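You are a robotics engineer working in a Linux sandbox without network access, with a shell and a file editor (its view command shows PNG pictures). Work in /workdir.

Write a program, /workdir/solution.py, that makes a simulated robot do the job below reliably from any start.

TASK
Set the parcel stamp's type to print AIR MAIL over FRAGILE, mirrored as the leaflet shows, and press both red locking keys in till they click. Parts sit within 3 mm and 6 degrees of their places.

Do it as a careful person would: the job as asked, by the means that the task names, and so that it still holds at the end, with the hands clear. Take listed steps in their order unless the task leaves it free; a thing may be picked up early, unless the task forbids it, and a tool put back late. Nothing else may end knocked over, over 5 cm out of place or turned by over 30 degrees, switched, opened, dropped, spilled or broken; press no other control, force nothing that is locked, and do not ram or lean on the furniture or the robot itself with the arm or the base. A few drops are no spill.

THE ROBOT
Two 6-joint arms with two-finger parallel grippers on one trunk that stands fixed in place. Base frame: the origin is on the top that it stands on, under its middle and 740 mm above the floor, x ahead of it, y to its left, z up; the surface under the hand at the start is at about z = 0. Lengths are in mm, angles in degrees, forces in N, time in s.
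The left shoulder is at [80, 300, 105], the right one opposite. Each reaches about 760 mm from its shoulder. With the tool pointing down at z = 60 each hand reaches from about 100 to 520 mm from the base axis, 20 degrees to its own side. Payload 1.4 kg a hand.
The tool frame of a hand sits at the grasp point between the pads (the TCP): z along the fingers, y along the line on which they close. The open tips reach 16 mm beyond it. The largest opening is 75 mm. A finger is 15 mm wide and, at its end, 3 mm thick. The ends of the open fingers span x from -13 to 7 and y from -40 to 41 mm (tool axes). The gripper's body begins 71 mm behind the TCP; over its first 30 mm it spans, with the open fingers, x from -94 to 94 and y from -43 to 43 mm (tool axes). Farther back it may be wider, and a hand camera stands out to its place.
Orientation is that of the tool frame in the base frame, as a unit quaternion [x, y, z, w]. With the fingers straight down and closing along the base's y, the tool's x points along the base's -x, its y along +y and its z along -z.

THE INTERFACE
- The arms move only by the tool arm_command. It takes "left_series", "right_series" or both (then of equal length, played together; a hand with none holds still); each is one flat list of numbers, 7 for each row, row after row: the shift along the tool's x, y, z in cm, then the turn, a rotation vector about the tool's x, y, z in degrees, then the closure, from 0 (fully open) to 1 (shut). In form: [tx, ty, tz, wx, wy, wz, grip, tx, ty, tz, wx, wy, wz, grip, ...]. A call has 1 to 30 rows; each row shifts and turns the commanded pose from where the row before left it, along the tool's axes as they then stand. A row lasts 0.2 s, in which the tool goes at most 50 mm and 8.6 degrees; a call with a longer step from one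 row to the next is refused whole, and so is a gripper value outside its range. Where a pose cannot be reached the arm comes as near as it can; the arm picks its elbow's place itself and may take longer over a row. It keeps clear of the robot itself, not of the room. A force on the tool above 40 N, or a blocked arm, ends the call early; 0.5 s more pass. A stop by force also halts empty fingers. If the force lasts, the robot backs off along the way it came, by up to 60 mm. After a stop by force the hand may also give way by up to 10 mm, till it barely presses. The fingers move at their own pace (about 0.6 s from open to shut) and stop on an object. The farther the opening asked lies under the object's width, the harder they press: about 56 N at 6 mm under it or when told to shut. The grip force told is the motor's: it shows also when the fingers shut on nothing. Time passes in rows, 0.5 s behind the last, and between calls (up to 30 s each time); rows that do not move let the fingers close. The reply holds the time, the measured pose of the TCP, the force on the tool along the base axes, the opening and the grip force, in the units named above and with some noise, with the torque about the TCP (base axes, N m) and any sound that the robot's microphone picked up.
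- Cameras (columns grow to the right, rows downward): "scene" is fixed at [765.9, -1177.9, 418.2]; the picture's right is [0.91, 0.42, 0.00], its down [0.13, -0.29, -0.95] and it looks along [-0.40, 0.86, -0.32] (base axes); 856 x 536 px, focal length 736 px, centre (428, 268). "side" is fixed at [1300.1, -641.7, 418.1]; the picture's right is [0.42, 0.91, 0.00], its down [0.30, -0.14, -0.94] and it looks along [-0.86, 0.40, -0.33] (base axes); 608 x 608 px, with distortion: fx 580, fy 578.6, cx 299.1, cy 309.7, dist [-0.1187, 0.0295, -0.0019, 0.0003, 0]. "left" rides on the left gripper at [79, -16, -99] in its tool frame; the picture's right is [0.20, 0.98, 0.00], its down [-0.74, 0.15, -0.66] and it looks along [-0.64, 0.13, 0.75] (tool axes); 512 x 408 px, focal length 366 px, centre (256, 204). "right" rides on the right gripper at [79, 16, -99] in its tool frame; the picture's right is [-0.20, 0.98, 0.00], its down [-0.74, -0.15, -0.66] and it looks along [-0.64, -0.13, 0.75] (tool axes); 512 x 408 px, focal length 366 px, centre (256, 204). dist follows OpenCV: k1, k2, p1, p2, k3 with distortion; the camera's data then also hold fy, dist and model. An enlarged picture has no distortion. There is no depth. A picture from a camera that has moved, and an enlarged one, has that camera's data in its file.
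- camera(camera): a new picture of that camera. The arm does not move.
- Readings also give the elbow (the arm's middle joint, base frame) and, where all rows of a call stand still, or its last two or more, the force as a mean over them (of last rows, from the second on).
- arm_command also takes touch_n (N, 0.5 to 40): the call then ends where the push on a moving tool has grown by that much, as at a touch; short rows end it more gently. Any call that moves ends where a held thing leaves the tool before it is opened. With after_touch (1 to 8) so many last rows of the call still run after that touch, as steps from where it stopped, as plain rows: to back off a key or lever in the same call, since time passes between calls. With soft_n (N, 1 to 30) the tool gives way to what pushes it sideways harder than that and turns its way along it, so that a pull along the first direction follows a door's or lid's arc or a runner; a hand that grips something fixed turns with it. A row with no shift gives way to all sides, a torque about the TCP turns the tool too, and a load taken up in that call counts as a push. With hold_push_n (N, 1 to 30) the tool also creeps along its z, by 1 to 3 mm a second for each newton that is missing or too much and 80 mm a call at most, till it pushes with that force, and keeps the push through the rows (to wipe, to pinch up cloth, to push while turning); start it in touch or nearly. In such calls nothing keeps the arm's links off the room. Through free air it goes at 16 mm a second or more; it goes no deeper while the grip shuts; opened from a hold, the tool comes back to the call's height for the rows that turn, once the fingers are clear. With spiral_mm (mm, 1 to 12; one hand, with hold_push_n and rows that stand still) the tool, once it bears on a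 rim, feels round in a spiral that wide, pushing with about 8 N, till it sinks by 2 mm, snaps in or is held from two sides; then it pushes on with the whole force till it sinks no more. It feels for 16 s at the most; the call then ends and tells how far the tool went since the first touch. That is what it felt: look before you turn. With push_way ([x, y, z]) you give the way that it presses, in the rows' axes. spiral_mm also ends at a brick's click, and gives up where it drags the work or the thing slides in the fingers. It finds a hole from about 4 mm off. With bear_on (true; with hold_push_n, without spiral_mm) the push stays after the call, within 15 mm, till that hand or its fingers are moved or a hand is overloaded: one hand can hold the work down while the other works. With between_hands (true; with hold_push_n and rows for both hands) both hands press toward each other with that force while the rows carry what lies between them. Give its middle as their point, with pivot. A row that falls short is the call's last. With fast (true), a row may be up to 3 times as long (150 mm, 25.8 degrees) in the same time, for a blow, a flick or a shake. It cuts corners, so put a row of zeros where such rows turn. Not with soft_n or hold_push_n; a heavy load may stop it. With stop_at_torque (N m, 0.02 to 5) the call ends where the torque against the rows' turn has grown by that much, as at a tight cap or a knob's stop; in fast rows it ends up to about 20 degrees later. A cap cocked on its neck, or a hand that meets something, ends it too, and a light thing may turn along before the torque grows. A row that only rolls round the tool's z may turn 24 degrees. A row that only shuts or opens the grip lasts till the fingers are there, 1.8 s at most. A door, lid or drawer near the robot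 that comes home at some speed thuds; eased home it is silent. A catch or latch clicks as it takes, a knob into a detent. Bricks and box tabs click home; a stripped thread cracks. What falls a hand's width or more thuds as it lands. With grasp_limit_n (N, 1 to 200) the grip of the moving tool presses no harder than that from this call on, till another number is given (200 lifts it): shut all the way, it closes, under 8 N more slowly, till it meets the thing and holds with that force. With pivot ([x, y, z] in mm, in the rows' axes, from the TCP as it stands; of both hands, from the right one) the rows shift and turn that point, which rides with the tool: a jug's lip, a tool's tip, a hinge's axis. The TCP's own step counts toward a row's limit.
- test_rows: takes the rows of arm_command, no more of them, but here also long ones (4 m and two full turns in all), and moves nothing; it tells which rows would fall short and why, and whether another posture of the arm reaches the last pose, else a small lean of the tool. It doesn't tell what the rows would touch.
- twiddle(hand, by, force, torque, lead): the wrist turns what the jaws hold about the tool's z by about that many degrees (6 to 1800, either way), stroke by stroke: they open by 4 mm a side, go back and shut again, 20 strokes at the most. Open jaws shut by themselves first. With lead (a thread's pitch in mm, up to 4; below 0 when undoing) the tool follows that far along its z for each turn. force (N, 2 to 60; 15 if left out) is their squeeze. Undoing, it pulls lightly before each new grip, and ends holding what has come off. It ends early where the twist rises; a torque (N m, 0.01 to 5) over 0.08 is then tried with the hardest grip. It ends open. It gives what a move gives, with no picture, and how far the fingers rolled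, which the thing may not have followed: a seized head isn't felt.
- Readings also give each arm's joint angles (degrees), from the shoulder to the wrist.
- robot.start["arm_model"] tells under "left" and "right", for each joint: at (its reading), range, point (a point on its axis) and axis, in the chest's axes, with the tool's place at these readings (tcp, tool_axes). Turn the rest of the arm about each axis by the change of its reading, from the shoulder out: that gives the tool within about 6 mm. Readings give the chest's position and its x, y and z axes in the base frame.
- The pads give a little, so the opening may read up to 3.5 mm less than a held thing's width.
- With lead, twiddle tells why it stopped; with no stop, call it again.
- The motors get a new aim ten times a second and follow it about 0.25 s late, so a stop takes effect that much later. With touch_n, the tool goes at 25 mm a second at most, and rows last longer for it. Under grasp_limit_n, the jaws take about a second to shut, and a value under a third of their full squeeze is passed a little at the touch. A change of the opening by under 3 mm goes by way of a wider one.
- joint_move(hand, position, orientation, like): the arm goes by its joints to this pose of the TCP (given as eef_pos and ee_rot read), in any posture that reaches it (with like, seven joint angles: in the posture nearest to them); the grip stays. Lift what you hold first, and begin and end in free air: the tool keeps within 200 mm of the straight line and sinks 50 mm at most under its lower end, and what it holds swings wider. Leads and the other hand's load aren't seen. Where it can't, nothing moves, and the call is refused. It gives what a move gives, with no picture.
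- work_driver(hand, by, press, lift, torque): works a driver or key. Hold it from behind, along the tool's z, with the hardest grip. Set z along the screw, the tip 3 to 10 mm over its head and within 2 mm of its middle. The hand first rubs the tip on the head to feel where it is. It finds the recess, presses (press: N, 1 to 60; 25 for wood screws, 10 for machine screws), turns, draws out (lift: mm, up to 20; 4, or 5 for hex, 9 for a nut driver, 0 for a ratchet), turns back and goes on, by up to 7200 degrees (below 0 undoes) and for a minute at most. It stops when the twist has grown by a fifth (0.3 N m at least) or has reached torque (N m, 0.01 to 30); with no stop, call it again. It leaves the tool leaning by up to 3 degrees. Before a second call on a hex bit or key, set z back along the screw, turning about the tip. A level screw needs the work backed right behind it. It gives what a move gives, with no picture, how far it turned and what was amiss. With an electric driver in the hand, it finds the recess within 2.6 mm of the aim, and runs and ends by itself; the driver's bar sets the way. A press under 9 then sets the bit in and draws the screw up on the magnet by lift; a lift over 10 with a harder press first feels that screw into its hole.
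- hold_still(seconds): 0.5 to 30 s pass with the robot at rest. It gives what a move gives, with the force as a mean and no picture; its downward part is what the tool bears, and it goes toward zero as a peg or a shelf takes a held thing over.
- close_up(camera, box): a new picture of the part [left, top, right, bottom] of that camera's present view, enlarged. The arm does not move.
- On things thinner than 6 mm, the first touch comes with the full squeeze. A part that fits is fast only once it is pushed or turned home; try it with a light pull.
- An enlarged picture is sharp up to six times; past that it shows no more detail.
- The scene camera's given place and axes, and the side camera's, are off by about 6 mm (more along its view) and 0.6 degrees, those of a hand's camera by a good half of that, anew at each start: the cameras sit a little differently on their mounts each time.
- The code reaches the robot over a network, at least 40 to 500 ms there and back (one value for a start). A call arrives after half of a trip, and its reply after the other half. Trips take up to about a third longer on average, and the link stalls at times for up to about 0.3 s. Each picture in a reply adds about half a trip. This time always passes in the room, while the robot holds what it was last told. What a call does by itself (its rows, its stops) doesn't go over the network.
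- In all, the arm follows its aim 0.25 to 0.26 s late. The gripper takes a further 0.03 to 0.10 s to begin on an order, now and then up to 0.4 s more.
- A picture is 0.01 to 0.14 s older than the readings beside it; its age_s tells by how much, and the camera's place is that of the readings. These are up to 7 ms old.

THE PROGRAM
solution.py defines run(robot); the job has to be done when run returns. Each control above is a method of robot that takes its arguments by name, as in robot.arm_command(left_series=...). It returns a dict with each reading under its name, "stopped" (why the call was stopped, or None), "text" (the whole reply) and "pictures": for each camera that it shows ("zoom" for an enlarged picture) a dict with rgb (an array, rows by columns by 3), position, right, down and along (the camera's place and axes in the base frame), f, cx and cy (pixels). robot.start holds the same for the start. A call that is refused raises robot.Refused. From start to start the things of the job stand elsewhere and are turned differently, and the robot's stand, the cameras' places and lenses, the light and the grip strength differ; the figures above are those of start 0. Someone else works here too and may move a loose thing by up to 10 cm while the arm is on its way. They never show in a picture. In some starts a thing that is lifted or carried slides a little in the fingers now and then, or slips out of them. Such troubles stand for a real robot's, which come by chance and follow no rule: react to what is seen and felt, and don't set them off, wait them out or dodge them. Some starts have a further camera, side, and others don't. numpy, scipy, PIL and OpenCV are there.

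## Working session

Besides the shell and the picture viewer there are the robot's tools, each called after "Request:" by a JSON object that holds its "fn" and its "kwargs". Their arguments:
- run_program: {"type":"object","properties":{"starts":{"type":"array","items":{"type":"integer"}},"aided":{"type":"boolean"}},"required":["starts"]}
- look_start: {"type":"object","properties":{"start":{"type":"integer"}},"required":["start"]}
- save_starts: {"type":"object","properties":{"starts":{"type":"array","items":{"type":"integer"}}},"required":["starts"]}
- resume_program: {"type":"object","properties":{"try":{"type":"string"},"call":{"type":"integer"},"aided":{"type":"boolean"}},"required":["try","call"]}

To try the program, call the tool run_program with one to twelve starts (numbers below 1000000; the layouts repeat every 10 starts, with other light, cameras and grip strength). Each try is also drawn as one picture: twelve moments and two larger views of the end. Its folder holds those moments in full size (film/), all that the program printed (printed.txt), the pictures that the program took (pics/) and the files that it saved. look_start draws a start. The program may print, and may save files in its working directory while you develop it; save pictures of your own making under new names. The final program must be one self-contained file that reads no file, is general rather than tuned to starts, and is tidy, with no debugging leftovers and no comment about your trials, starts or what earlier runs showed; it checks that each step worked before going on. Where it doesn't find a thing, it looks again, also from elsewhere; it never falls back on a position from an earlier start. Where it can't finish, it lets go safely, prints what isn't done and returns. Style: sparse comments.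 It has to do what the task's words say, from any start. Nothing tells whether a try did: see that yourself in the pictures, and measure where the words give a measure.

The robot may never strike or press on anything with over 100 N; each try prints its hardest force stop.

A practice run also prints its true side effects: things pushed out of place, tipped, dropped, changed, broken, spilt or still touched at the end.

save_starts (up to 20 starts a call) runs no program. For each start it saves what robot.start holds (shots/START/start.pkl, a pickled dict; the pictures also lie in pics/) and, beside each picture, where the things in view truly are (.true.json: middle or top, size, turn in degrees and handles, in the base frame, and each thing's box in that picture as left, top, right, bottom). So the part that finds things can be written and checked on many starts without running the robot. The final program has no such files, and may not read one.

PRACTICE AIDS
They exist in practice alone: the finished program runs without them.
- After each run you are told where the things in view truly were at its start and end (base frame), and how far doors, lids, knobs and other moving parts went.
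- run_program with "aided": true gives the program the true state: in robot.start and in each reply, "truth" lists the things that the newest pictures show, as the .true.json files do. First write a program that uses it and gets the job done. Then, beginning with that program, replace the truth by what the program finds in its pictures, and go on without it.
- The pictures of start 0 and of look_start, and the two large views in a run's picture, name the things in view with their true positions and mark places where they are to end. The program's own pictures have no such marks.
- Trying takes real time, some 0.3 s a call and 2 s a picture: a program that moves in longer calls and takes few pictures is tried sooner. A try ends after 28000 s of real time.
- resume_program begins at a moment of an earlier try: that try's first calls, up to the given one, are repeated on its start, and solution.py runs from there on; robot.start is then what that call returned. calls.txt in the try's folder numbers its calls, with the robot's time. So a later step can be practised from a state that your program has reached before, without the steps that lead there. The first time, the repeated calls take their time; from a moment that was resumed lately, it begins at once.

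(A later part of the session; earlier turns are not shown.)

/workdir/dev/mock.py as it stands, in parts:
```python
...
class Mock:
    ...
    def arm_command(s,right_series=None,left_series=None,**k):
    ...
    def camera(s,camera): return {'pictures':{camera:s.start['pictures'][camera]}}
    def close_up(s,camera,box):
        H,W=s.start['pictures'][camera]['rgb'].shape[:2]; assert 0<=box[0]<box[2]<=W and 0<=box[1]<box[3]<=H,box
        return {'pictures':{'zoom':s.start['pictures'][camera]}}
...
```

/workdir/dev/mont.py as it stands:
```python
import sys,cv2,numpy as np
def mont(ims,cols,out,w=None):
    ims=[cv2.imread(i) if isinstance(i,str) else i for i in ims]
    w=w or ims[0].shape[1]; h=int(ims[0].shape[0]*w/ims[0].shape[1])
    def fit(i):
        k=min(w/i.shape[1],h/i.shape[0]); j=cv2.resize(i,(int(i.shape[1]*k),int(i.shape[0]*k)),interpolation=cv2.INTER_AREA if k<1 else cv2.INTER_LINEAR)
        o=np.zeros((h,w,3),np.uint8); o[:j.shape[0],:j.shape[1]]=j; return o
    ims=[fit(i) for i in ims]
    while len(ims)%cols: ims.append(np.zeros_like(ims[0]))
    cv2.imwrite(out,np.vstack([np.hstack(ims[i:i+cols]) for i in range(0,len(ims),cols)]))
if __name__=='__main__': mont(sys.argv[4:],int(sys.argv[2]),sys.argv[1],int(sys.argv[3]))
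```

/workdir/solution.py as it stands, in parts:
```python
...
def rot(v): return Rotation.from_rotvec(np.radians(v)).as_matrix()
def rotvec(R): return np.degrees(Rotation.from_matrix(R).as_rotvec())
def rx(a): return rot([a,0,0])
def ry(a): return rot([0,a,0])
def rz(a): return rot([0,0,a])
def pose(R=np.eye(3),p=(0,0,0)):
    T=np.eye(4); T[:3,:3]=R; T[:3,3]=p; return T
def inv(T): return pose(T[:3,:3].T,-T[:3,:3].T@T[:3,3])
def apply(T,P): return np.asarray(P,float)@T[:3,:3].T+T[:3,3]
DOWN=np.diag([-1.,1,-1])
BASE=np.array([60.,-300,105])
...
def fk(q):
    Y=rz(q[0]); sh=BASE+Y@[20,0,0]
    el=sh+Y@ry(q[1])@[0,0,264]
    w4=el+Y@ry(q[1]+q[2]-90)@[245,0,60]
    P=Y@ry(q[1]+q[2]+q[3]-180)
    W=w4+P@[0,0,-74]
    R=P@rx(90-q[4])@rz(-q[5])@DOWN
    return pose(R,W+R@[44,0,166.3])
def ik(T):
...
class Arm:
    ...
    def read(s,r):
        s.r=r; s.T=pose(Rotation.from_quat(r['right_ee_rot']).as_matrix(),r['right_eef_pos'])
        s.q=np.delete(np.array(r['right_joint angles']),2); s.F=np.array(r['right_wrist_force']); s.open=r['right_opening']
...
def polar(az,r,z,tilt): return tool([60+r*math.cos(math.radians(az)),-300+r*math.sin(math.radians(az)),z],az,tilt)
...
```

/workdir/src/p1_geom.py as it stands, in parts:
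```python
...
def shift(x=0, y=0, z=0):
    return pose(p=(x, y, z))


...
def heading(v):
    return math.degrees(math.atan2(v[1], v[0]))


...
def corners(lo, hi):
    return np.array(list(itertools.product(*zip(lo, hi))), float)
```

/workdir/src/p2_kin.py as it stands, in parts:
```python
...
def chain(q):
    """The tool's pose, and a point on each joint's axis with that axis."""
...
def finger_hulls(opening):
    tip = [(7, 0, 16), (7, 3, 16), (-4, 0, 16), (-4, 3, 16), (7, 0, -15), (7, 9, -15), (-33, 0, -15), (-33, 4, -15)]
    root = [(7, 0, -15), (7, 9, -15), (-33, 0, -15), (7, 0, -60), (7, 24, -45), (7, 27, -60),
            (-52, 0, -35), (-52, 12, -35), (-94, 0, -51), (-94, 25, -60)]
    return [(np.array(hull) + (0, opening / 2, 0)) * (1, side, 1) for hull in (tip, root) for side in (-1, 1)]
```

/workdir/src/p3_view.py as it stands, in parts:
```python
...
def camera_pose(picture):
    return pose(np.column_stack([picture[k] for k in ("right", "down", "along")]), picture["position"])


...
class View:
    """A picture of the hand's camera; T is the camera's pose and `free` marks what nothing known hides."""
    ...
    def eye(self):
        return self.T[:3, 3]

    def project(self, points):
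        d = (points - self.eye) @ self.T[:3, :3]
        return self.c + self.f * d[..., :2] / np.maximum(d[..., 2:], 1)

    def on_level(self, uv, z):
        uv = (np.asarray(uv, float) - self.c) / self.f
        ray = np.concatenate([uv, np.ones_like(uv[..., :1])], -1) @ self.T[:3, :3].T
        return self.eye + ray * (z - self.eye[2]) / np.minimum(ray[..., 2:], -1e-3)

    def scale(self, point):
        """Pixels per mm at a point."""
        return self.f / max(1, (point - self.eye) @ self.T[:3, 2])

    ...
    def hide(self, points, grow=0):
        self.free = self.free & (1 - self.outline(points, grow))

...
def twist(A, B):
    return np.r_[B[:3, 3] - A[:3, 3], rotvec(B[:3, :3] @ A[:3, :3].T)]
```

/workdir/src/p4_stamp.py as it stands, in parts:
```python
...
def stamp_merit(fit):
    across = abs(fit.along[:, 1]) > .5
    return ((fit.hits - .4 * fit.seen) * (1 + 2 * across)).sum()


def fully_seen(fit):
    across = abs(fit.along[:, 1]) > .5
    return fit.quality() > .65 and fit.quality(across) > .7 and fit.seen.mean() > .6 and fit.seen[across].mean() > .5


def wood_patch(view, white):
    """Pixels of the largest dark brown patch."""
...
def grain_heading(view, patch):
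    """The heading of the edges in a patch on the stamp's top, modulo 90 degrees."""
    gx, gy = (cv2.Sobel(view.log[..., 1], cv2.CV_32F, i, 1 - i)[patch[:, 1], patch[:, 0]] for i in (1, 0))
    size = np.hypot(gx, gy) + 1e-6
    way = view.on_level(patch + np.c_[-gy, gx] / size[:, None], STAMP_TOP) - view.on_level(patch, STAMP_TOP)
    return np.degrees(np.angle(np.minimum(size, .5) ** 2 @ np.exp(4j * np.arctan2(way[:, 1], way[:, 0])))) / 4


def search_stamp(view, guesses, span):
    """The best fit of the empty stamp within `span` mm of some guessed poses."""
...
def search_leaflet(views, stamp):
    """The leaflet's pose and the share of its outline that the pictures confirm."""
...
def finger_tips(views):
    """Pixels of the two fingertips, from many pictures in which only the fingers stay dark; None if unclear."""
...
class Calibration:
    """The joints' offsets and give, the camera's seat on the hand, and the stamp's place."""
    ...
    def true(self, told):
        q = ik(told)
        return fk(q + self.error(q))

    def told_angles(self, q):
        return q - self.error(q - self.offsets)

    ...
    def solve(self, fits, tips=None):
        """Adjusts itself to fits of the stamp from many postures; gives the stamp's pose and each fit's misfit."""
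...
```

View /workdir/v/a.png

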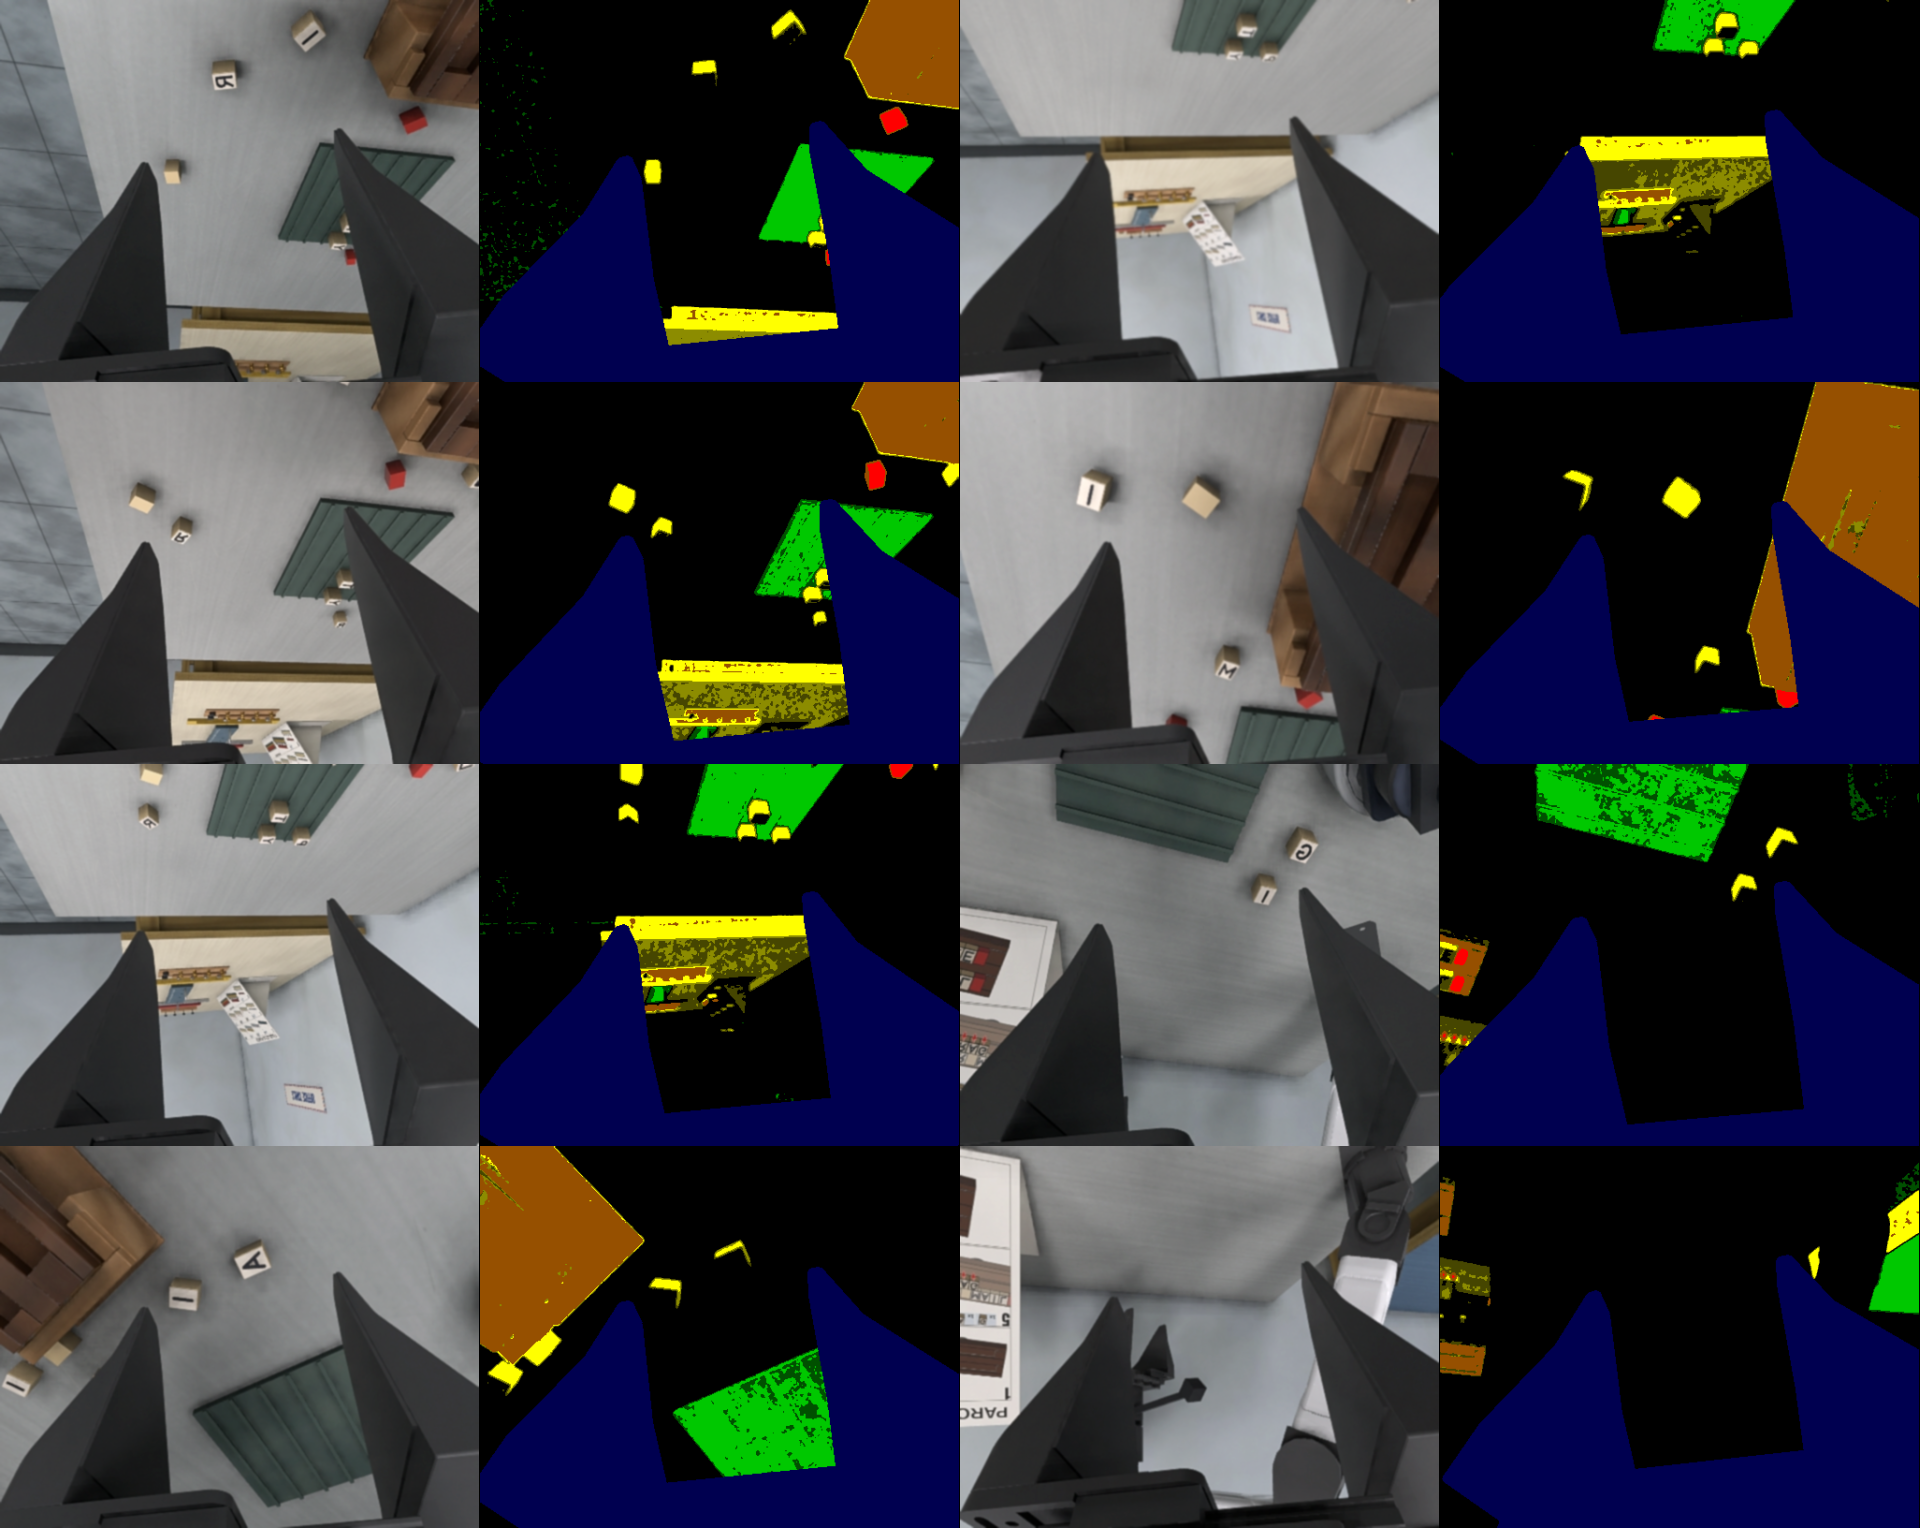

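```bash
cd /workdir/src; cat > p6_room.py <<'E'


# ---------------------------------------------------------------- keeping clear of things

def hand_balls(opening):
    """Balls (x, y, z, radius) in the tool's frame that stand for the hand."""
    balls = []
    for z in (16, 12, 8, 4, 0, -5, -10, -16, -23, -30, -37, -44, -51):
        back = np.interp(z, (-51, -46, -35, 16), (-94, -70, -52, -4))
        thick = np.interp(z, (-45, -15, 0, 16), (25, 10, 6, 3))
        for x in np.linspace(back, 7, 4 if z > -10 else 6):
            balls += [(x, side * (opening / 2 + out), z, 0) for side in (-1, 1) for out in (0, thick)]
    wide = max(43, opening / 2 + 28)
    balls += [(x, y, -72, 12) for x in np.linspace(-85, -2, 6) for y in np.linspace(9 - wide, wide - 9, 6)]
    balls += [(-44, 0, z, 31) for z in (-100, -125)] + [(86, 17, -109, 19)]
    balls += [(x, x / 5, -112, 9) for x in (0, 15, 30, 45, 60)]
    return np.array(balls, float)


def arm_balls(points, axes):
    elbow, knuckle, wrist = points[2:5]
    balls = [(*(elbow + t * (knuckle - elbow)), 48) for t in np.linspace(0, 1, 7)]
    return np.array(balls + [(*(wrist - d * axes[4]), 38) for d in (-10, 20, 50)])


class Boxes:
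    """Things in the way, each as (pose, low corner, high corner)."""

    def __init__(self, boxes):
        self.boxes = boxes
        frames = np.array([inv(T @ pose(p=np.add(lo, hi) / 2)) for T, lo, hi in boxes])
        self.turns, self.shifts = frames[:, :3, :3].transpose(0, 2, 1), frames[:, None, :3, 3]
        self.halves = np.array([np.subtract(hi, lo) / 2 for _, lo, hi in boxes])[:, None]

    def distance(self, points):
        beyond = abs(points @ self.turns + self.shifts) - self.halves
        return (norm(np.maximum(beyond, 0), axis=2) + np.minimum(beyond.max(2), 0)).min(0)

    def screens(self, eye, points):
        """Which of the points are hidden from the eye."""
        start = eye[None] @ self.turns + self.shifts
        way = points @ self.turns + self.shifts - start + 1e-9
        a, b = (-self.halves - start) / way, (self.halves - start) / way
        enter, leave = np.minimum(a, b).max(2), np.maximum(a, b).min(2)
        return ((enter < leave) & (enter < 1) & (leave > 0)).any(0)

    def clearance(self, q, balls):
        """The room left at these joint angles, in mm; the bulky parts must keep 4 mm more than the fingertips."""
        T, points, axes = chain(q)
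        hand = np.c_[apply(T, balls[:, :3]), balls[:, 3] + np.interp(balls[:, 2], (-50, -10), (4, 0))]
        every = np.vstack([hand, arm_balls(points, axes)])
        upper_arm = points[1] + np.outer(np.linspace(0, 1, 9), points[2] - points[1])
        own = (norm(hand[:, None, :3] - upper_arm, axis=2).min(1) - hand[:, 3]).min() - 35
        return min(own, (np.minimum(self.distance(every[:, :3]), every[:, 2]) - every[:, 3]).min())


def robot_boxes():
    boxes = [(shift(), (-51, -51, 0), (51, 51, 45)), (pose(ry(-13)), (-24, -24, 0), (24, 24, 480)),
             (shift(60, 300), (-70, -110, 60), (70, 280, 450))]
    for side in (-300, 300):
        boxes += [(shift(60, side), (-36, -100, 0), (36, 100, 20)), (shift(60, side), (-38, -38, 0), (38, 38, 75))]
    return boxes


def leaflet_boxes(T, half=LEAFLET_HALF):
    return [(T @ pose(rx(LEAFLET_LEAN)), (-half - 3, -2, -8), (half + 3, LEAFLET_HEIGHT + 5, 3)),
            (T, (-.75 * half, 65, 0), (.75 * half, 200, 110))]


def joint_steps(a, b, mm=40, degrees=7.5):
    """Joint angles from a to b, so close together that the tool can go from each to the next in one row."""
    count = max(1, math.ceil(abs(b - a).max() / degrees))
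    while True:
        steps = np.linspace(a, b, count + 1)
        poses = [fk(q) for q in steps]
        worst = (np.array([gap(A, B) for A, B in zip(poses, poses[1:])]) / (mm, degrees)).max()
        if worst <= 1:
            return list(steps[1:])
        count = math.ceil(count * worst)


def line_steps(A, B, mm=40, degrees=7.5):
    distance, angle = gap(A, B)
    move, count = twist(A, B), max(1, math.ceil(max(distance / mm, angle / degrees) - 1e-6))
    return [pose(rot(move[3:] * t) @ A[:3, :3], A[:3, 3] + move[:3] * t) for t in np.arange(1, count + 1) / count]
E
cat > p7_arm.py <<'E'


# ---------------------------------------------------------------- moving and looking

class Setback(Exception):
    """A step went wrong; the job may go on after a new look."""


class Arm:
    """The right arm. All poses are true ones, as far as the calibration knows."""

    def __init__(self, robot):
        self.robot = robot
        self.note(robot.start)
        self.calibration = Calibration(inv(self.told) @ camera_pose(robot.start["pictures"]["right"]))
        self.aim, self.closure, self.sounds = self.told, 0., []

    def note(self, reply):
        self.told = pose(Rotation.from_quat(reply["right_ee_rot"]).as_matrix(), reply["right_eef_pos"])
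        self.opening, self.force = reply["right_opening"], np.array(reply["right_wrist_force"])

    @property
    def T(self):
        return self.calibration.true(self.told)

    @property
    def goal(self):
        return self.calibration.true(self.aim)

    def slack(self, T):
        """Degrees left to the nearest joint limit at a pose."""
        q = self.calibration.told_angles(ik(T))
        return min((q - LOW).min(), (HIGH - q).min()) if ik(T)[2] < 190 else -90

    def play(self, poses, **options):
        """Runs through the poses, one to a row; gives the reason if the robot stopped early."""
        aims = [fk(self.calibration.told_angles(ik(T))) for T in poses]
        aims = [step for A, B in zip([self.aim] + aims, aims) for step in line_steps(A, B, 49, 8.5)]
        for first in range(0, len(aims), 30):
            rows = []
            for aim in aims[first:first + 30]:
                step, self.aim = inv(self.aim) @ aim, aim
                rows += [*(step[:3, 3] / 10), *rotvec(step), self.closure]
            reply = self.robot.arm_command(right_series=[float(x) for x in rows], **options)
            self.note(reply)
            self.reply = reply
            if reply["stopped"]:
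                self.aim = self.told
                return reply["stopped"]
        return None

    def line(self, T, mm=40, **options):
        return self.play(line_steps(self.goal, T, mm) + [T], **options)

    def settle(self, T, within=.5, tries=3):
        """Creeps up to a pose, making up for the joints' friction and sag."""
        for _ in range(tries):
            distance, angle = gap(self.T, T)
            if distance < within and angle < within:
                break
            self.aim = self.told
            self.line(T)

    def jaws(self, opening):
        self.closure = min(1, max(0, 1 - opening / FULL_OPENING))
        return self.play([self.goal])

    def park_left(self):
        start = self.robot.start
        T = pose(Rotation.from_quat(start["left_ee_rot"]).as_matrix(), np.add(start["left_eef_pos"], (0, -600, 0)))
        path = [T] + line_steps(T, polar(0, 170, 150, -5)) + [polar(a, 170, 150, -5) for a in range(8, 89, 8)]
        steps = [inv(A) @ B for A, B in zip(path, path[1:])]
        self.robot.arm_command(left_series=[float(x) for D in steps for x in (*(D[:3, 3] / 10), *rotvec(D), 0)])

    def look(self, box=None):
        reply = self.robot.camera(camera="right") if box is None else self.robot.close_up(camera="right", box=box)
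        return self.locate(View(reply["pictures"]["right" if box is None else "zoom"], self.opening))

    def locate(self, view):
        view.T = self.calibration.camera(view)
        view.hand = view.T @ inv(self.calibration.mount)
        view.free = np.ones_like(view.free)
        margin = view.f / 366 * (3 if self.calibration.x.any() else 14)
        for hull in finger_hulls(view.opening) + [corners((-94, -43, -84), (7, 43, -64))]:
            view.hide(apply(view.hand, hull), margin)
        return view

    def zoom(self, view, point, span):
        """An enlarged picture, `span` mm high, around a point of a wide one."""
        size = np.array(view.free.shape[::-1])
        half = size * min(.5, max(1 / 12, span * view.scale(point) / size[1] / 2))
        middle = np.clip(view.project(point) + .5, half, size - half)
        return self.look([float(x) for x in np.clip(np.r_[middle - half, middle + half], 0, np.tile(size, 2))])
E
cat > p8_scene.py <<'E'


# ---------------------------------------------------------------- what stands where

GAZE = np.array([-.39, -.08, .917])  # a line of sight, in the tool's axes, that passes well clear of the fingers


class Scene:
    """Finds the stamp, the leaflet and the loose parts, and takes the arm safely among them."""

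    def __init__(self, arm):
        self.arm = arm
        self.stamp = self.white = self.held = None
        self.leaflet, self.parts, self.trays = [], [], []
        self.rng = np.random.default_rng(0)

    def fixtures(self):
        stamp = [] if self.stamp is None else [(self.stamp, *box) for box in STAMP_BOXES]
        return robot_boxes() + stamp + self.leaflet

    def obstacles(self, but=None):
        return Boxes(self.fixtures() + self.trays + [part.box() for part in self.parts if part is not but])

    def route(self, goal):
        """Joint angles that lead to a pose through free air, or None."""
        boxes, balls = self.obstacles(), hand_balls(max(self.arm.opening, 30))
        if self.held is not None:
            balls = np.vstack([balls, (*self.held.T[:3, 3], 17)])
        ends = ik(self.arm.goal), ik(goal)
        tight = [boxes.clearance(q, balls) for q in ends]
        places = [fk(q)[:3, 3] for q in ends]

        def free(a, b):
            for q in joint_steps(a, b, 15, 5):
                away = [norm(fk(q)[:3, 3] - place) for place in places]
                if boxes.clearance(q, balls) < min(22, *(room - 1.5 + d / 5 for room, d in zip(tight, away))):
                    return False
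            return True

        def exits(q):
            T = fk(q)
            azimuth, radius = q[0], norm(T[:2, 3] - BASE[:2])
            raised = [shift(z=max(30, height - T[2, 3])) @ T for height in (90, 150)] + [T @ shift(z=-80)]
            drawn_in = [polar(azimuth, min(radius, r), z, tilt, q[5]) for r, z, tilt in ((420, 200, 25), (280, 170, 5))]
            first = [ik(U) for U in raised if self.arm.slack(U) > 1]
            second = [ik(U) for U in drawn_in if self.arm.slack(U) > 1]
            return [[q]] + [[q, a] for a in first + second] + [[q, a, b] for a in first for b in second]

        ways = [a + b[::-1] for a in exits(ends[0]) for b in exits(ends[1])]
        ways.sort(key=lambda way: abs(np.diff(way, axis=0)).max(1).sum() + 10 * len(way))
        known = {}
        for way in ways:
            legs = {(a.tobytes(), b.tobytes()): (a, b) for a, b in zip(way, way[1:])}
            if all(known.get(name, True) for name in legs) and all(
                    known[name] if name in known else known.setdefault(name, free(*leg)) for name, leg in legs.items()):
                return [q for leg in legs.values() for q in joint_steps(*leg)]
        return None

    def travel(self, goal):
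        way = self.route(goal)
        if way is None:
            raise Setback("no free way")
        stopped = self.arm.play([fk(q) for q in way] + [goal])
        if stopped:
            raise Setback(stopped)

    def facing(self, target, R, distance):
        """The tool's pose, turned as R, in which the camera has a point in good sight."""
        return pose(R, target - R @ (self.arm.calibration.mount[:3, 3] + distance * GAZE))

    def roomy(self, T, boxes, room=25):
        return self.arm.slack(T) > 4 and boxes.clearance(ik(T), hand_balls(FULL_OPENING)) > room

    def find_stamp(self):
        """A first fit of the stamp, as the uncalibrated arm sees it."""
        views = []
        for azimuth, radius in ((10, 270), (10, 170), (40, 230), (-25, 230), (70, 230), (-55, 230)):
            self.travel(polar(azimuth, radius, 200 if radius > 200 else 170, 10 if radius > 200 else 0))
            views.append(self.arm.look())
            self.white = table_colour(views)
            patch = wood_patch(views[-1], self.white)
            if len(patch) < 1500:
                continue
            target = np.median(views[-1].on_level(patch, STAMP_TOP), 0)
            for roll in (0, -35, 35):
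                T = self.facing(target, polar(heading(target - BASE), 0, 0, 0, roll)[:3, :3], 240)
                if norm(T[:2, 3] - BASE[:2]) > 370 or not self.roomy(T, self.obstacles()):
                    continue
                self.travel(T)
                view = self.arm.look()
                patch = wood_patch(view, self.white)
                if len(patch) < 1500:
                    break
                target, turn = np.median(view.on_level(patch, STAMP_TOP), 0), grain_heading(view, patch)
                fit = search_stamp(view, [pose(rz(turn + 90 * k), target) for k in range(4)], 42)
                if fully_seen(fit) and stamp_merit(fit) > 1.1 * stamp_merit(search_stamp(view, [fit.T @ pose(rz(180))], 0)):
                    return fit
        raise Setback("the stamp is not in sight")

    def calibrate(self):
        arm, fits, views = self.arm, [self.find_stamp()], []
        self.stamp, _ = arm.calibration.solve(fits)
        behind = pose(rz(heading(self.stamp[:3, 3] - BASE) - 90), (*self.stamp[:2, 3], 0))
        self.leaflet = leaflet_boxes(behind @ shift(y=110), 500)
        boxes, postures = self.obstacles(), []
        for _ in range(4000):
            R = rz(heading(self.stamp[:3, 3] - BASE)) @ rot(self.rng.uniform(-1, 1, 3) * (35, 35, 0)) @ DOWN
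            R = R @ rz(self.rng.uniform(-100, 100))
            T = self.facing(self.stamp[:3, 3], R, self.rng.uniform(215, 330))
            if (R @ GAZE)[2] < -.7 and T[2, 3] > 125 and self.roomy(T, boxes, 35):
                postures.append(ik(T))
            if len(postures) == 300:
                break
        used = [ik(arm.T)]
        while len(fits) < 14 and len(used) < min(24, len(postures)):
            spread = norm((np.array(postures)[:, None] - used) * (1, 1, 1, 1, 1, .35), axis=2).min(1)
            used.append(postures[spread.argmax()])
            try:
                self.travel(fk(used[-1]))
            except Setback:
                continue
            views.append(arm.look())
            fit = search_stamp(views[-1], [self.stamp], 30 if len(fits) < 5 else 12)
            if fully_seen(fit):
                fits.append(fit)
                self.stamp, _ = arm.calibration.solve(fits)
        if len(fits) < 6:
            raise Setback("the stamp cannot be measured")
        self.stamp, misfits = arm.calibration.solve(fits)
        fits = [fit for fit, misfit in zip(fits, misfits) if misfit < 2.5 * np.median(misfits)]
        self.stamp, _ = arm.calibration.solve(fits, finger_tips(views))
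        return views

    def find_leaflet(self, views):
        for azimuth in (20, 50, -10, 80):
            self.travel(polar(azimuth, min(300, norm(self.stamp[:2, 3] - BASE[:2]) + 30), 260, 30))
            views = views + [self.arm.look()]
        views = [self.arm.locate(view) for view in views]
        for view in views:
            for box in STAMP_BOXES:
                view.hide(apply(self.stamp, corners(*box)), 4)
        self.white = table_colour(views)
        T, share = search_leaflet(views[-4:], self.stamp)
        if share > .45:
            self.leaflet = leaflet_boxes(T)
        return T, share
E
cat >> p3_view.py <<'E'


def table_colour(views):
    """The commonest colour that is not wood."""
    pixels = np.vstack([view.log[view.free > 0][::23] for view in views])
    redness = pixels[:, 0] - pixels[:, 2]
    return np.median(pixels[redness < np.percentile(redness, 20) + .25], 0)
E
cat > ../dev/build.py <<'E'
import sys,glob
parts=sorted(glob.glob('/workdir/src/p[0-9]*.py'))+['/workdir/dev/'+a for a in sys.argv[1:]]
open('/workdir/solution.py','w').write(''.join(open(p).read() for p in parts))
E
cat > ../dev/e7.py <<'E'

import pickle,time
def run(robot):
    t0=time.process_time(); arm=Arm(robot); sc=Scene(arm); LOG=[]; look=arm.look
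    def lk(box=None):
        v=look(box); LOG.append(dict(T=v.T,told=v.told,open=v.opening,tag=TAG[0],hand=v.hand)); return v
    arm.look=lk; TAG=['cal']; solve=arm.calibration.solve
    def sv(fits,tips=None):
        r=solve(fits,tips); LAST[:]=[len(fits),r[1].round(1),tips]; return r
    arm.calibration.solve=sv; LAST=[]
    try:
        arm.park_left(); arm.line(polar(0,300,170,5))
        views=sc.calibrate(); print(len(LOG),LAST,arm.calibration.x.round(2),sc.stamp[:3,3].round(1),heading(sc.stamp[:,0]),time.process_time()-t0)
        TAG[0]='leaf'; L,share=sc.find_leaflet(views); print(L[:3,3].round(),heading(L[:,0]),share)
        truth=robot.camera(camera='scene')['truth']; LOG.append(dict(tag='scene'))
        sc.trays=[(pose(rz(t['yaw']),t['centre']),(-12,-12,-12),(12,12,12)) for t in truth]
        rng=np.random.default_rng(int(abs(arm.calibration.x[0])*1e4))
        extra=[dict(centre=np.array(p),name='extra') for p in []]
        for t in sorted(truth,key=lambda t:heading(np.array(t['centre'])-BASE)):
            c=np.array(t['centre']); boxes=sc.obstacles(); n=0
            if rng.random()<.35 and t['tilt']<45 and 'key' not in t['name'] and 'blank' not in t['name']: continue
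            for k in range(200):
                R=polar(heading(c-BASE),0,0,rng.uniform(-10,55),rng.uniform(-90,90))[:3,:3]; T=sc.facing(c,R,rng.uniform(185,420) if rng.random()<.5 else 190)
                if not sc.roomy(T,boxes,15) or Boxes(sc.fixtures()).screens(apply(T,[79,16,-99]),c[None])[0]: continue
                try: sc.travel(T)
                except Setback as e: print(e); continue
                TAG[0]='wide'; v=arm.look(); TAG[0]=t; arm.zoom(v,c,75); break
            else: print('no view',t)
    finally:
        pickle.dump(dict(log=LOG,white=sc.white,stamp=sc.stamp,leaflet=sc.leaflet,x=arm.calibration.x,mount=arm.calibration.mount),open('log.pkl','wb'))
    print(time.process_time()-t0)
E
cd ../dev; python3 build.py e7.py; cat > t1.py <<'E'
from lib import *
import mock
m=mock.Mock(); arm=Arm(m); sc=Scene(arm)
ac=m.arm_command
def f(**k): r=ac(**k); r['stopped']=None; return r
m.arm_command=f
arm.park_left(); arm.line(polar(0,300,170,5))
t=time.time(); sc.travel(polar(10,270,200,10)); print(time.time()-t, sc.obstacles().clearance(ik(arm.T),hand_balls(75)))
for T in (polar(10,170,170,0),polar(0,100,30,-10),polar(0,110,30,0,90),polar(40,130,30,0),polar(0,170,150,-5)): print(arm.slack(T),sc.obstacles().clearance(ik(T),hand_balls(34)),ik(T))
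for tg in ([385,-251,76],[230,-300,76]):
  T=sc.facing(np.array(tg),polar(10,0,0,0,0)[:3,:3],240); print(T[:3,3],sc.roomy(T,sc.obstacles()))
v=arm.look(); print(v.project(v.eye+v.hand[:3,:3]@GAZE*200), np.exp(table_colour([v])))
E
python3 t1.py
```

```text
0.05803823471069336 81.5788201566069
1.0162446914260386 41.90655846502747 [ 10.   -11.77 104.83  86.94  90.    -0.  ]
25.30477335553357 -25.937520564427814 [  0.   -14.43 141.96  62.47  90.    -0.  ]
23.93545800384142 4.776318817857685 [-21.8  -34.12 150.07  64.05  90.    68.2 ]
31.454956688423387 -19.509235100658067 [ 40.   -18.42 141.92  56.5   90.    -0.  ]
2.2807382452742218 40.297458262526064 [  0.    -8.   107.41  85.59  90.    -0.  ]
[ 369.4  -250.63  197.06] False
[ 214.4  -299.63  197.06] False
[256.83  86.93] [193.1  170.37 155.58]
```

```bash
cd /workdir/src; python3 - <<'E'
s=open('p8_scene.py').read()
s=s.replace("""            for roll in (0, -35, 35):
                T = self.facing(target, polar(heading(target - BASE), 0, 0, 0, roll)[:3, :3], 240)
""","""            for tilt, roll in ((8, 0), (16, -35), (16, 35), (24, 0)):
                T = self.facing(target, polar(heading(target - BASE), 0, 0, tilt, roll)[:3, :3], 215 + 2 * tilt)
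""").replace("self.arm.slack(T) > 4 and","self.arm.slack(T) > 2.5 and").replace("200 if radius > 200 else 170, 10 if radius > 200 else 0","190 if radius > 200 else 150, 12 if radius > 200 else 0")
open('p8_scene.py','w').write(s)
E
cd ../dev; python3 build.py e7.py; python3 -c "
from lib import *
for tg in ([385,-251,76],[230,-300,76]):
  for tilt,roll in ((8, 0), (16, -35), (16, 35), (24, 0)):
    R=polar(10,0,0,tilt,roll)[:3,:3]; T=pose(R,tg-R@(np.array([79,16,-99])+(215+2*tilt)*GAZE)); print(T[:3,3],ik(T))
print(ik(polar(10,270,190,12)),ik(polar(10,230,190,12)),ik(polar(10,170,150,0)),ik(polar(0,300,170,5)),ik(polar(0,280,170,5)),ik(polar(0,420,200,25)),ik(polar(0,200,260,30)))
"
```

```text
[ 358.29 -253.19  186.19] [ 8.99 10.6  78.05 83.36 89.86 -1.  ]
[ 336.1  -266.59  194.05] [ 12.19  -3.69  92.16  75.54  90.6  -32.89]
[ 336.73 -246.29  195.24] [ 5.69 -2.6  90.85 75.79 88.81 30.86]
[ 305.97 -259.82  196.29] [  9.19 -15.25 101.95  69.3   89.67  -0.74]
[ 203.29 -302.19  186.19] [  0.48 -23.42 107.96  87.57  88.68  -9.43]
[ 181.1  -315.59  194.05] [  3.96 -36.57 112.44  88.21  88.34 -40.8 ]
[ 181.73 -295.29  195.24] [-10.86 -34.   111.24  87.77  84.37  14.88]
[ 150.97 -308.82  196.29] [-11.99 -45.74 114.34  88.97  81.24 -20.25]
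[10.   -0.13 88.91 79.22 90.   -0.  ] [10.   -8.66 96.74 79.93 90.    0.  ] [ 10.   -12.41 109.92  82.49  90.    -0.  ] [ 0.   12.18 80.11 82.71 90.   -0.  ] [ 0.    7.61 85.51 81.87 90.   -0.  ] [ 0.   22.7  60.69 71.62 90.   -0.  ] [  0.   -24.33  93.13  81.2   90.    -0.  ]
```

Request:
{"fn": "run_program", "kwargs": {"starts": [22,25,29], "aided": true}}

```text
start 22: the program ran to its end; ended at 168 s after 78 calls; force stops 0; side effects: none; picture: runs/012_start22/film.png
truly, at the start (base frame, mm): letter a type block middle [349.0, 30.0, 12.0], turned 157.0 degrees; letter a type block middle [334.0, -106.0, 12.0], turned 34.0 degrees; letter a type block middle [137.0, -168.0, 12.0], turned -65.0 degrees; letter i type block middle [267.0, -306.0, 12.0], turned -128.0 degrees; letter i type block middle [278.0, -172.0, 12.0], turned 158.0 degrees; letter i type block middle [364.0, -364.0, 12.0], turned 33.0 degrees; letter r type block middle [763.0, -520.0, 12.0], turned 51.0 degrees; letter r type block middle [428.0, -580.0, 12.0], turned -161.0 degrees; blank type block middle [369.0, -578.0, 11.0], turned -72.0 degrees; letter m type block middle [589.0, -278.0, 12.0], turned -148.0 degrees; letter l type block middle [312.0, -397.0, 12.0], turned 35.0 degrees; letter l type block middle [545.0, -291.0, 12.0], turned -41.0 degrees; letter f type block middle [463.0, -92.0, 12.0], turned -50.0 degrees; letter g type block middle [473.0, -187.0, 12.0], turned -91.0 degrees; letter e type block middle [128.0, 12.0, 12.0], turned -47.0 degrees; locking key middle [494.0, -360.0, 10.0], turned -108.0 degrees
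truly, at the end (base frame, mm): letter a type block middle [349.0, 30.0, 12.0], turned 157.0 degrees; letter a type block middle [334.0, -106.0, 12.0], turned 34.0 degrees; letter a type block middle [137.0, -168.0, 12.0], turned -65.0 degrees; letter i type block middle [267.0, -306.0, 12.0], turned -128.0 degrees; letter i type block middle [278.0, -172.0, 12.0], turned 158.0 degrees; letter i type block middle [364.0, -364.0, 12.0], turned 33.0 degrees; letter r type block middle [763.0, -520.0, 12.0], turned 51.0 degrees; letter r type block middle [428.0, -580.0, 12.0], turned -161.0 degrees; blank type block middle [369.0, -578.0, 11.0], turned -72.0 degrees; letter m type block middle [589.0, -278.0, 12.0], turned -148.0 degrees; letter l type block middle [312.0, -397.0, 12.0], turned 35.0 degrees; letter l type block middle [545.0, -291.0, 12.0], turned -41.0 degrees; letter f type block middle [463.0, -92.0, 12.0], turned -50.0 degrees; letter g type block middle [473.0, -187.0, 12.0], turned -91.0 degrees; letter e type block middle [128.0, 12.0, 12.0], turned -47.0 degrees; locking key middle [494.0, -360.0, 10.0], turned -108.0 degrees
17 [14, array([3.6, 6. , 2.6, 2.3, 5.6, 4.4, 8.7, 1.6, 5.1, 4.6, 5.2, 5.4, 3.4,
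       5.4]), array([[149.67567568, 178.43243243],
       [351.03030303, 142.66666667]])] [-0.08 -1.24 -3.99  0.35 -1.44 -0.05  0.09 -0.65  0.01 -0.16 -0.26  0.01
  3.18 -1.69 -5.65] [ 403.  -253.7   76. ] -45.339407692850074 21.295881409
[ 597. -145.    0.] -45.839407692850074 0.7131791
26.758258126

start 25: the program ran to its end; ended at 141 s after 78 calls; force stops 0; side effects: none; picture: runs/012_start25/film.png
truly, at the start (base frame, mm): letter a type block middle [346.0, -35.0, 12.0], turned 9.0 degrees; letter a type block middle [461.0, -182.0, 12.0], turned 28.0 degrees; letter a type block middle [254.0, -335.0, 12.0], turned -66.0 degrees; letter i type block middle [359.0, 42.0, 12.0], turned -74.0 degrees; letter i type block middle [272.0, 27.0, 12.0], turned -41.0 degrees; letter i type block middle [255.0, -253.0, 12.0], turned -10.0 degrees; letter r type block middle [497.0, -236.0, 12.0], turned 163.0 degrees; letter r type block middle [400.0, -464.0, 12.0], turned -103.0 degrees; blank type block middle [747.0, -307.0, 11.0], turned -46.0 degrees; letter m type block middle [505.0, -464.0, 8.0], turned -137.0 degrees; letter l type block middle [651.0, -584.0, 8.0], turned 102.0 degrees; letter l type block middle [611.0, -241.0, 12.0], turned 113.0 degrees; letter f type block middle [204.0, 94.0, 12.0], turned -129.0 degrees; letter g type block middle [224.0, -156.0, 10.0], turned -127.0 degrees; letter e type block middle [369.0, -81.0, 12.0], turned -82.0 degrees; locking key middle [535.0, -539.0, 10.0], turned -15.0 degrees
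truly, at the end (base frame, mm): letter a type block middle [346.0, -35.0, 12.0], turned 9.0 degrees; letter a type block middle [461.0, -182.0, 12.0], turned 28.0 degrees; letter a type block middle [254.0, -335.0, 12.0], turned -66.0 degrees; letter i type block middle [359.0, 42.0, 12.0], turned -74.0 degrees; letter i type block middle [272.0, 27.0, 12.0], turned -41.0 degrees; letter i type block middle [255.0, -253.0, 12.0], turned -10.0 degrees; letter r type block middle [497.0, -236.0, 12.0], turned 163.0 degrees; letter r type block middle [400.0, -464.0, 12.0], turned -103.0 degrees; blank type block middle [747.0, -307.0, 11.0], turned -46.0 degrees; letter m type block middle [505.0, -464.0, 8.0], turned -137.0 degrees; letter l type block middle [651.0, -584.0, 8.0], turned 102.0 degrees; letter l type block middle [611.0, -241.0, 12.0], turned 113.0 degrees; letter f type block middle [204.0, 94.0, 12.0], turned -129.0 degrees; letter g type block middle [224.0, -156.0, 10.0], turned -127.0 degrees; letter e type block middle [369.0, -81.0, 12.0], turned -82.0 degrees; locking key middle [535.0, -539.0, 10.0], turned -15.0 degrees
17 [14, array([5.8, 2.5, 3.4, 3.6, 4. , 3.3, 2.2, 2.1, 2.6, 6. , 7.4, 3.8, 2.2,
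       2.1]), array([[153.58536585, 180.26829268],
       [356.89189189, 145.40540541]])] [ 0.43 -0.59  1.34 -1.15  0.04 -0.07  0.02 -0.67 -0.45  0.28  0.06  0.12
  0.6  -2.57 -3.72] [ 382.2 -247.    76. ] -44.94738577091157 20.955127339
[518. -18.   0.] -49.44738577091157 0.71792954
26.365332937999998

start 29: the program ran to its end; ended at 208 s after 91 calls; force stops 0; side effects: none; picture: runs/012_start29/film.png
truly, at the start (base frame, mm): letter a type block middle [130.0, -19.0, 12.0], turned 118.0 degrees; letter a type block middle [145.0, -104.0, 12.0], turned -80.0 degrees; letter a type block middle [125.0, 140.0, 12.0], turned -94.0 degrees; letter i type block middle [259.0, -32.0, 12.0], turned -105.0 degrees; letter i type block middle [139.0, -186.0, 12.0], turned -10.0 degrees; letter i type block middle [346.0, -262.0, 12.0], turned 112.0 degrees; letter r type block middle [417.0, -172.0, 12.0], turned 118.0 degrees; letter r type block middle [409.0, -438.0, 12.0], turned -162.0 degrees; blank type block middle [272.0, -376.0, 11.0], turned -107.0 degrees; letter m type block middle [425.0, -276.0, 12.0], turned 177.0 degrees; letter l type block middle [377.0, -388.0, 12.0], turned 99.0 degrees; letter l type block middle [345.0, -302.0, 12.0], turned 123.0 degrees; letter f type block middle [255.0, 226.0, 12.0], turned 100.0 degrees; letter g type block middle [400.0, -214.0, 12.0], turned 54.0 degrees; letter e type block middle [333.0, -155.0, 12.0], turned -2.0 degrees; locking key middle [274.0, -552.0, 19.0], turned -27.0 degrees
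truly, at the end (base frame, mm): letter a type block middle [130.0, -19.0, 12.0], turned 118.0 degrees; letter a type block middle [145.0, -104.0, 12.0], turned -80.0 degrees; letter a type block middle [125.0, 140.0, 12.0], turned -94.0 degrees; letter i type block middle [259.0, -32.0, 12.0], turned -105.0 degrees; letter i type block middle [139.0, -186.0, 12.0], turned -10.0 degrees; letter i type block middle [346.0, -262.0, 12.0], turned 112.0 degrees; letter r type block middle [417.0, -172.0, 12.0], turned 118.0 degrees; letter r type block middle [409.0, -438.0, 12.0], turned -162.0 degrees; blank type block middle [272.0, -376.0, 11.0], turned -107.0 degrees; letter m type block middle [425.0, -276.0, 12.0], turned 177.0 degrees; letter l type block middle [377.0, -388.0, 12.0], turned 99.0 degrees; letter l type block middle [345.0, -302.0, 12.0], turned 123.0 degrees; letter f type block middle [255.0, 226.0, 12.0], turned 100.0 degrees; letter g type block middle [400.0, -214.0, 12.0], turned 54.0 degrees; letter e type block middle [333.0, -155.0, 12.0], turned -2.0 degrees; locking key middle [274.0, -552.0, 19.0], turned -27.0 degrees
23 [14, array([5.5, 3.2, 6.9, 4.1, 5.9, 3. , 4.1, 4.7, 4.9, 5.4, 2.8, 5.6, 4.2,
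       4.1]), array([[162.26086957, 167.2826087 ],
       [381.06818182, 129.45454545]])] [-0.89 -0.19 -4.92  0.25  0.58  0.04  0.01 -0.52 -0.37  0.81  0.1  -0.44
 -4.86  3.52  5.87] [ 266.3 -197.8   76. ] -89.62416641283755 26.333896461000002
[ 515. -138.    0.] -83.62416641283757 0.67730665
31.918495642000003
```

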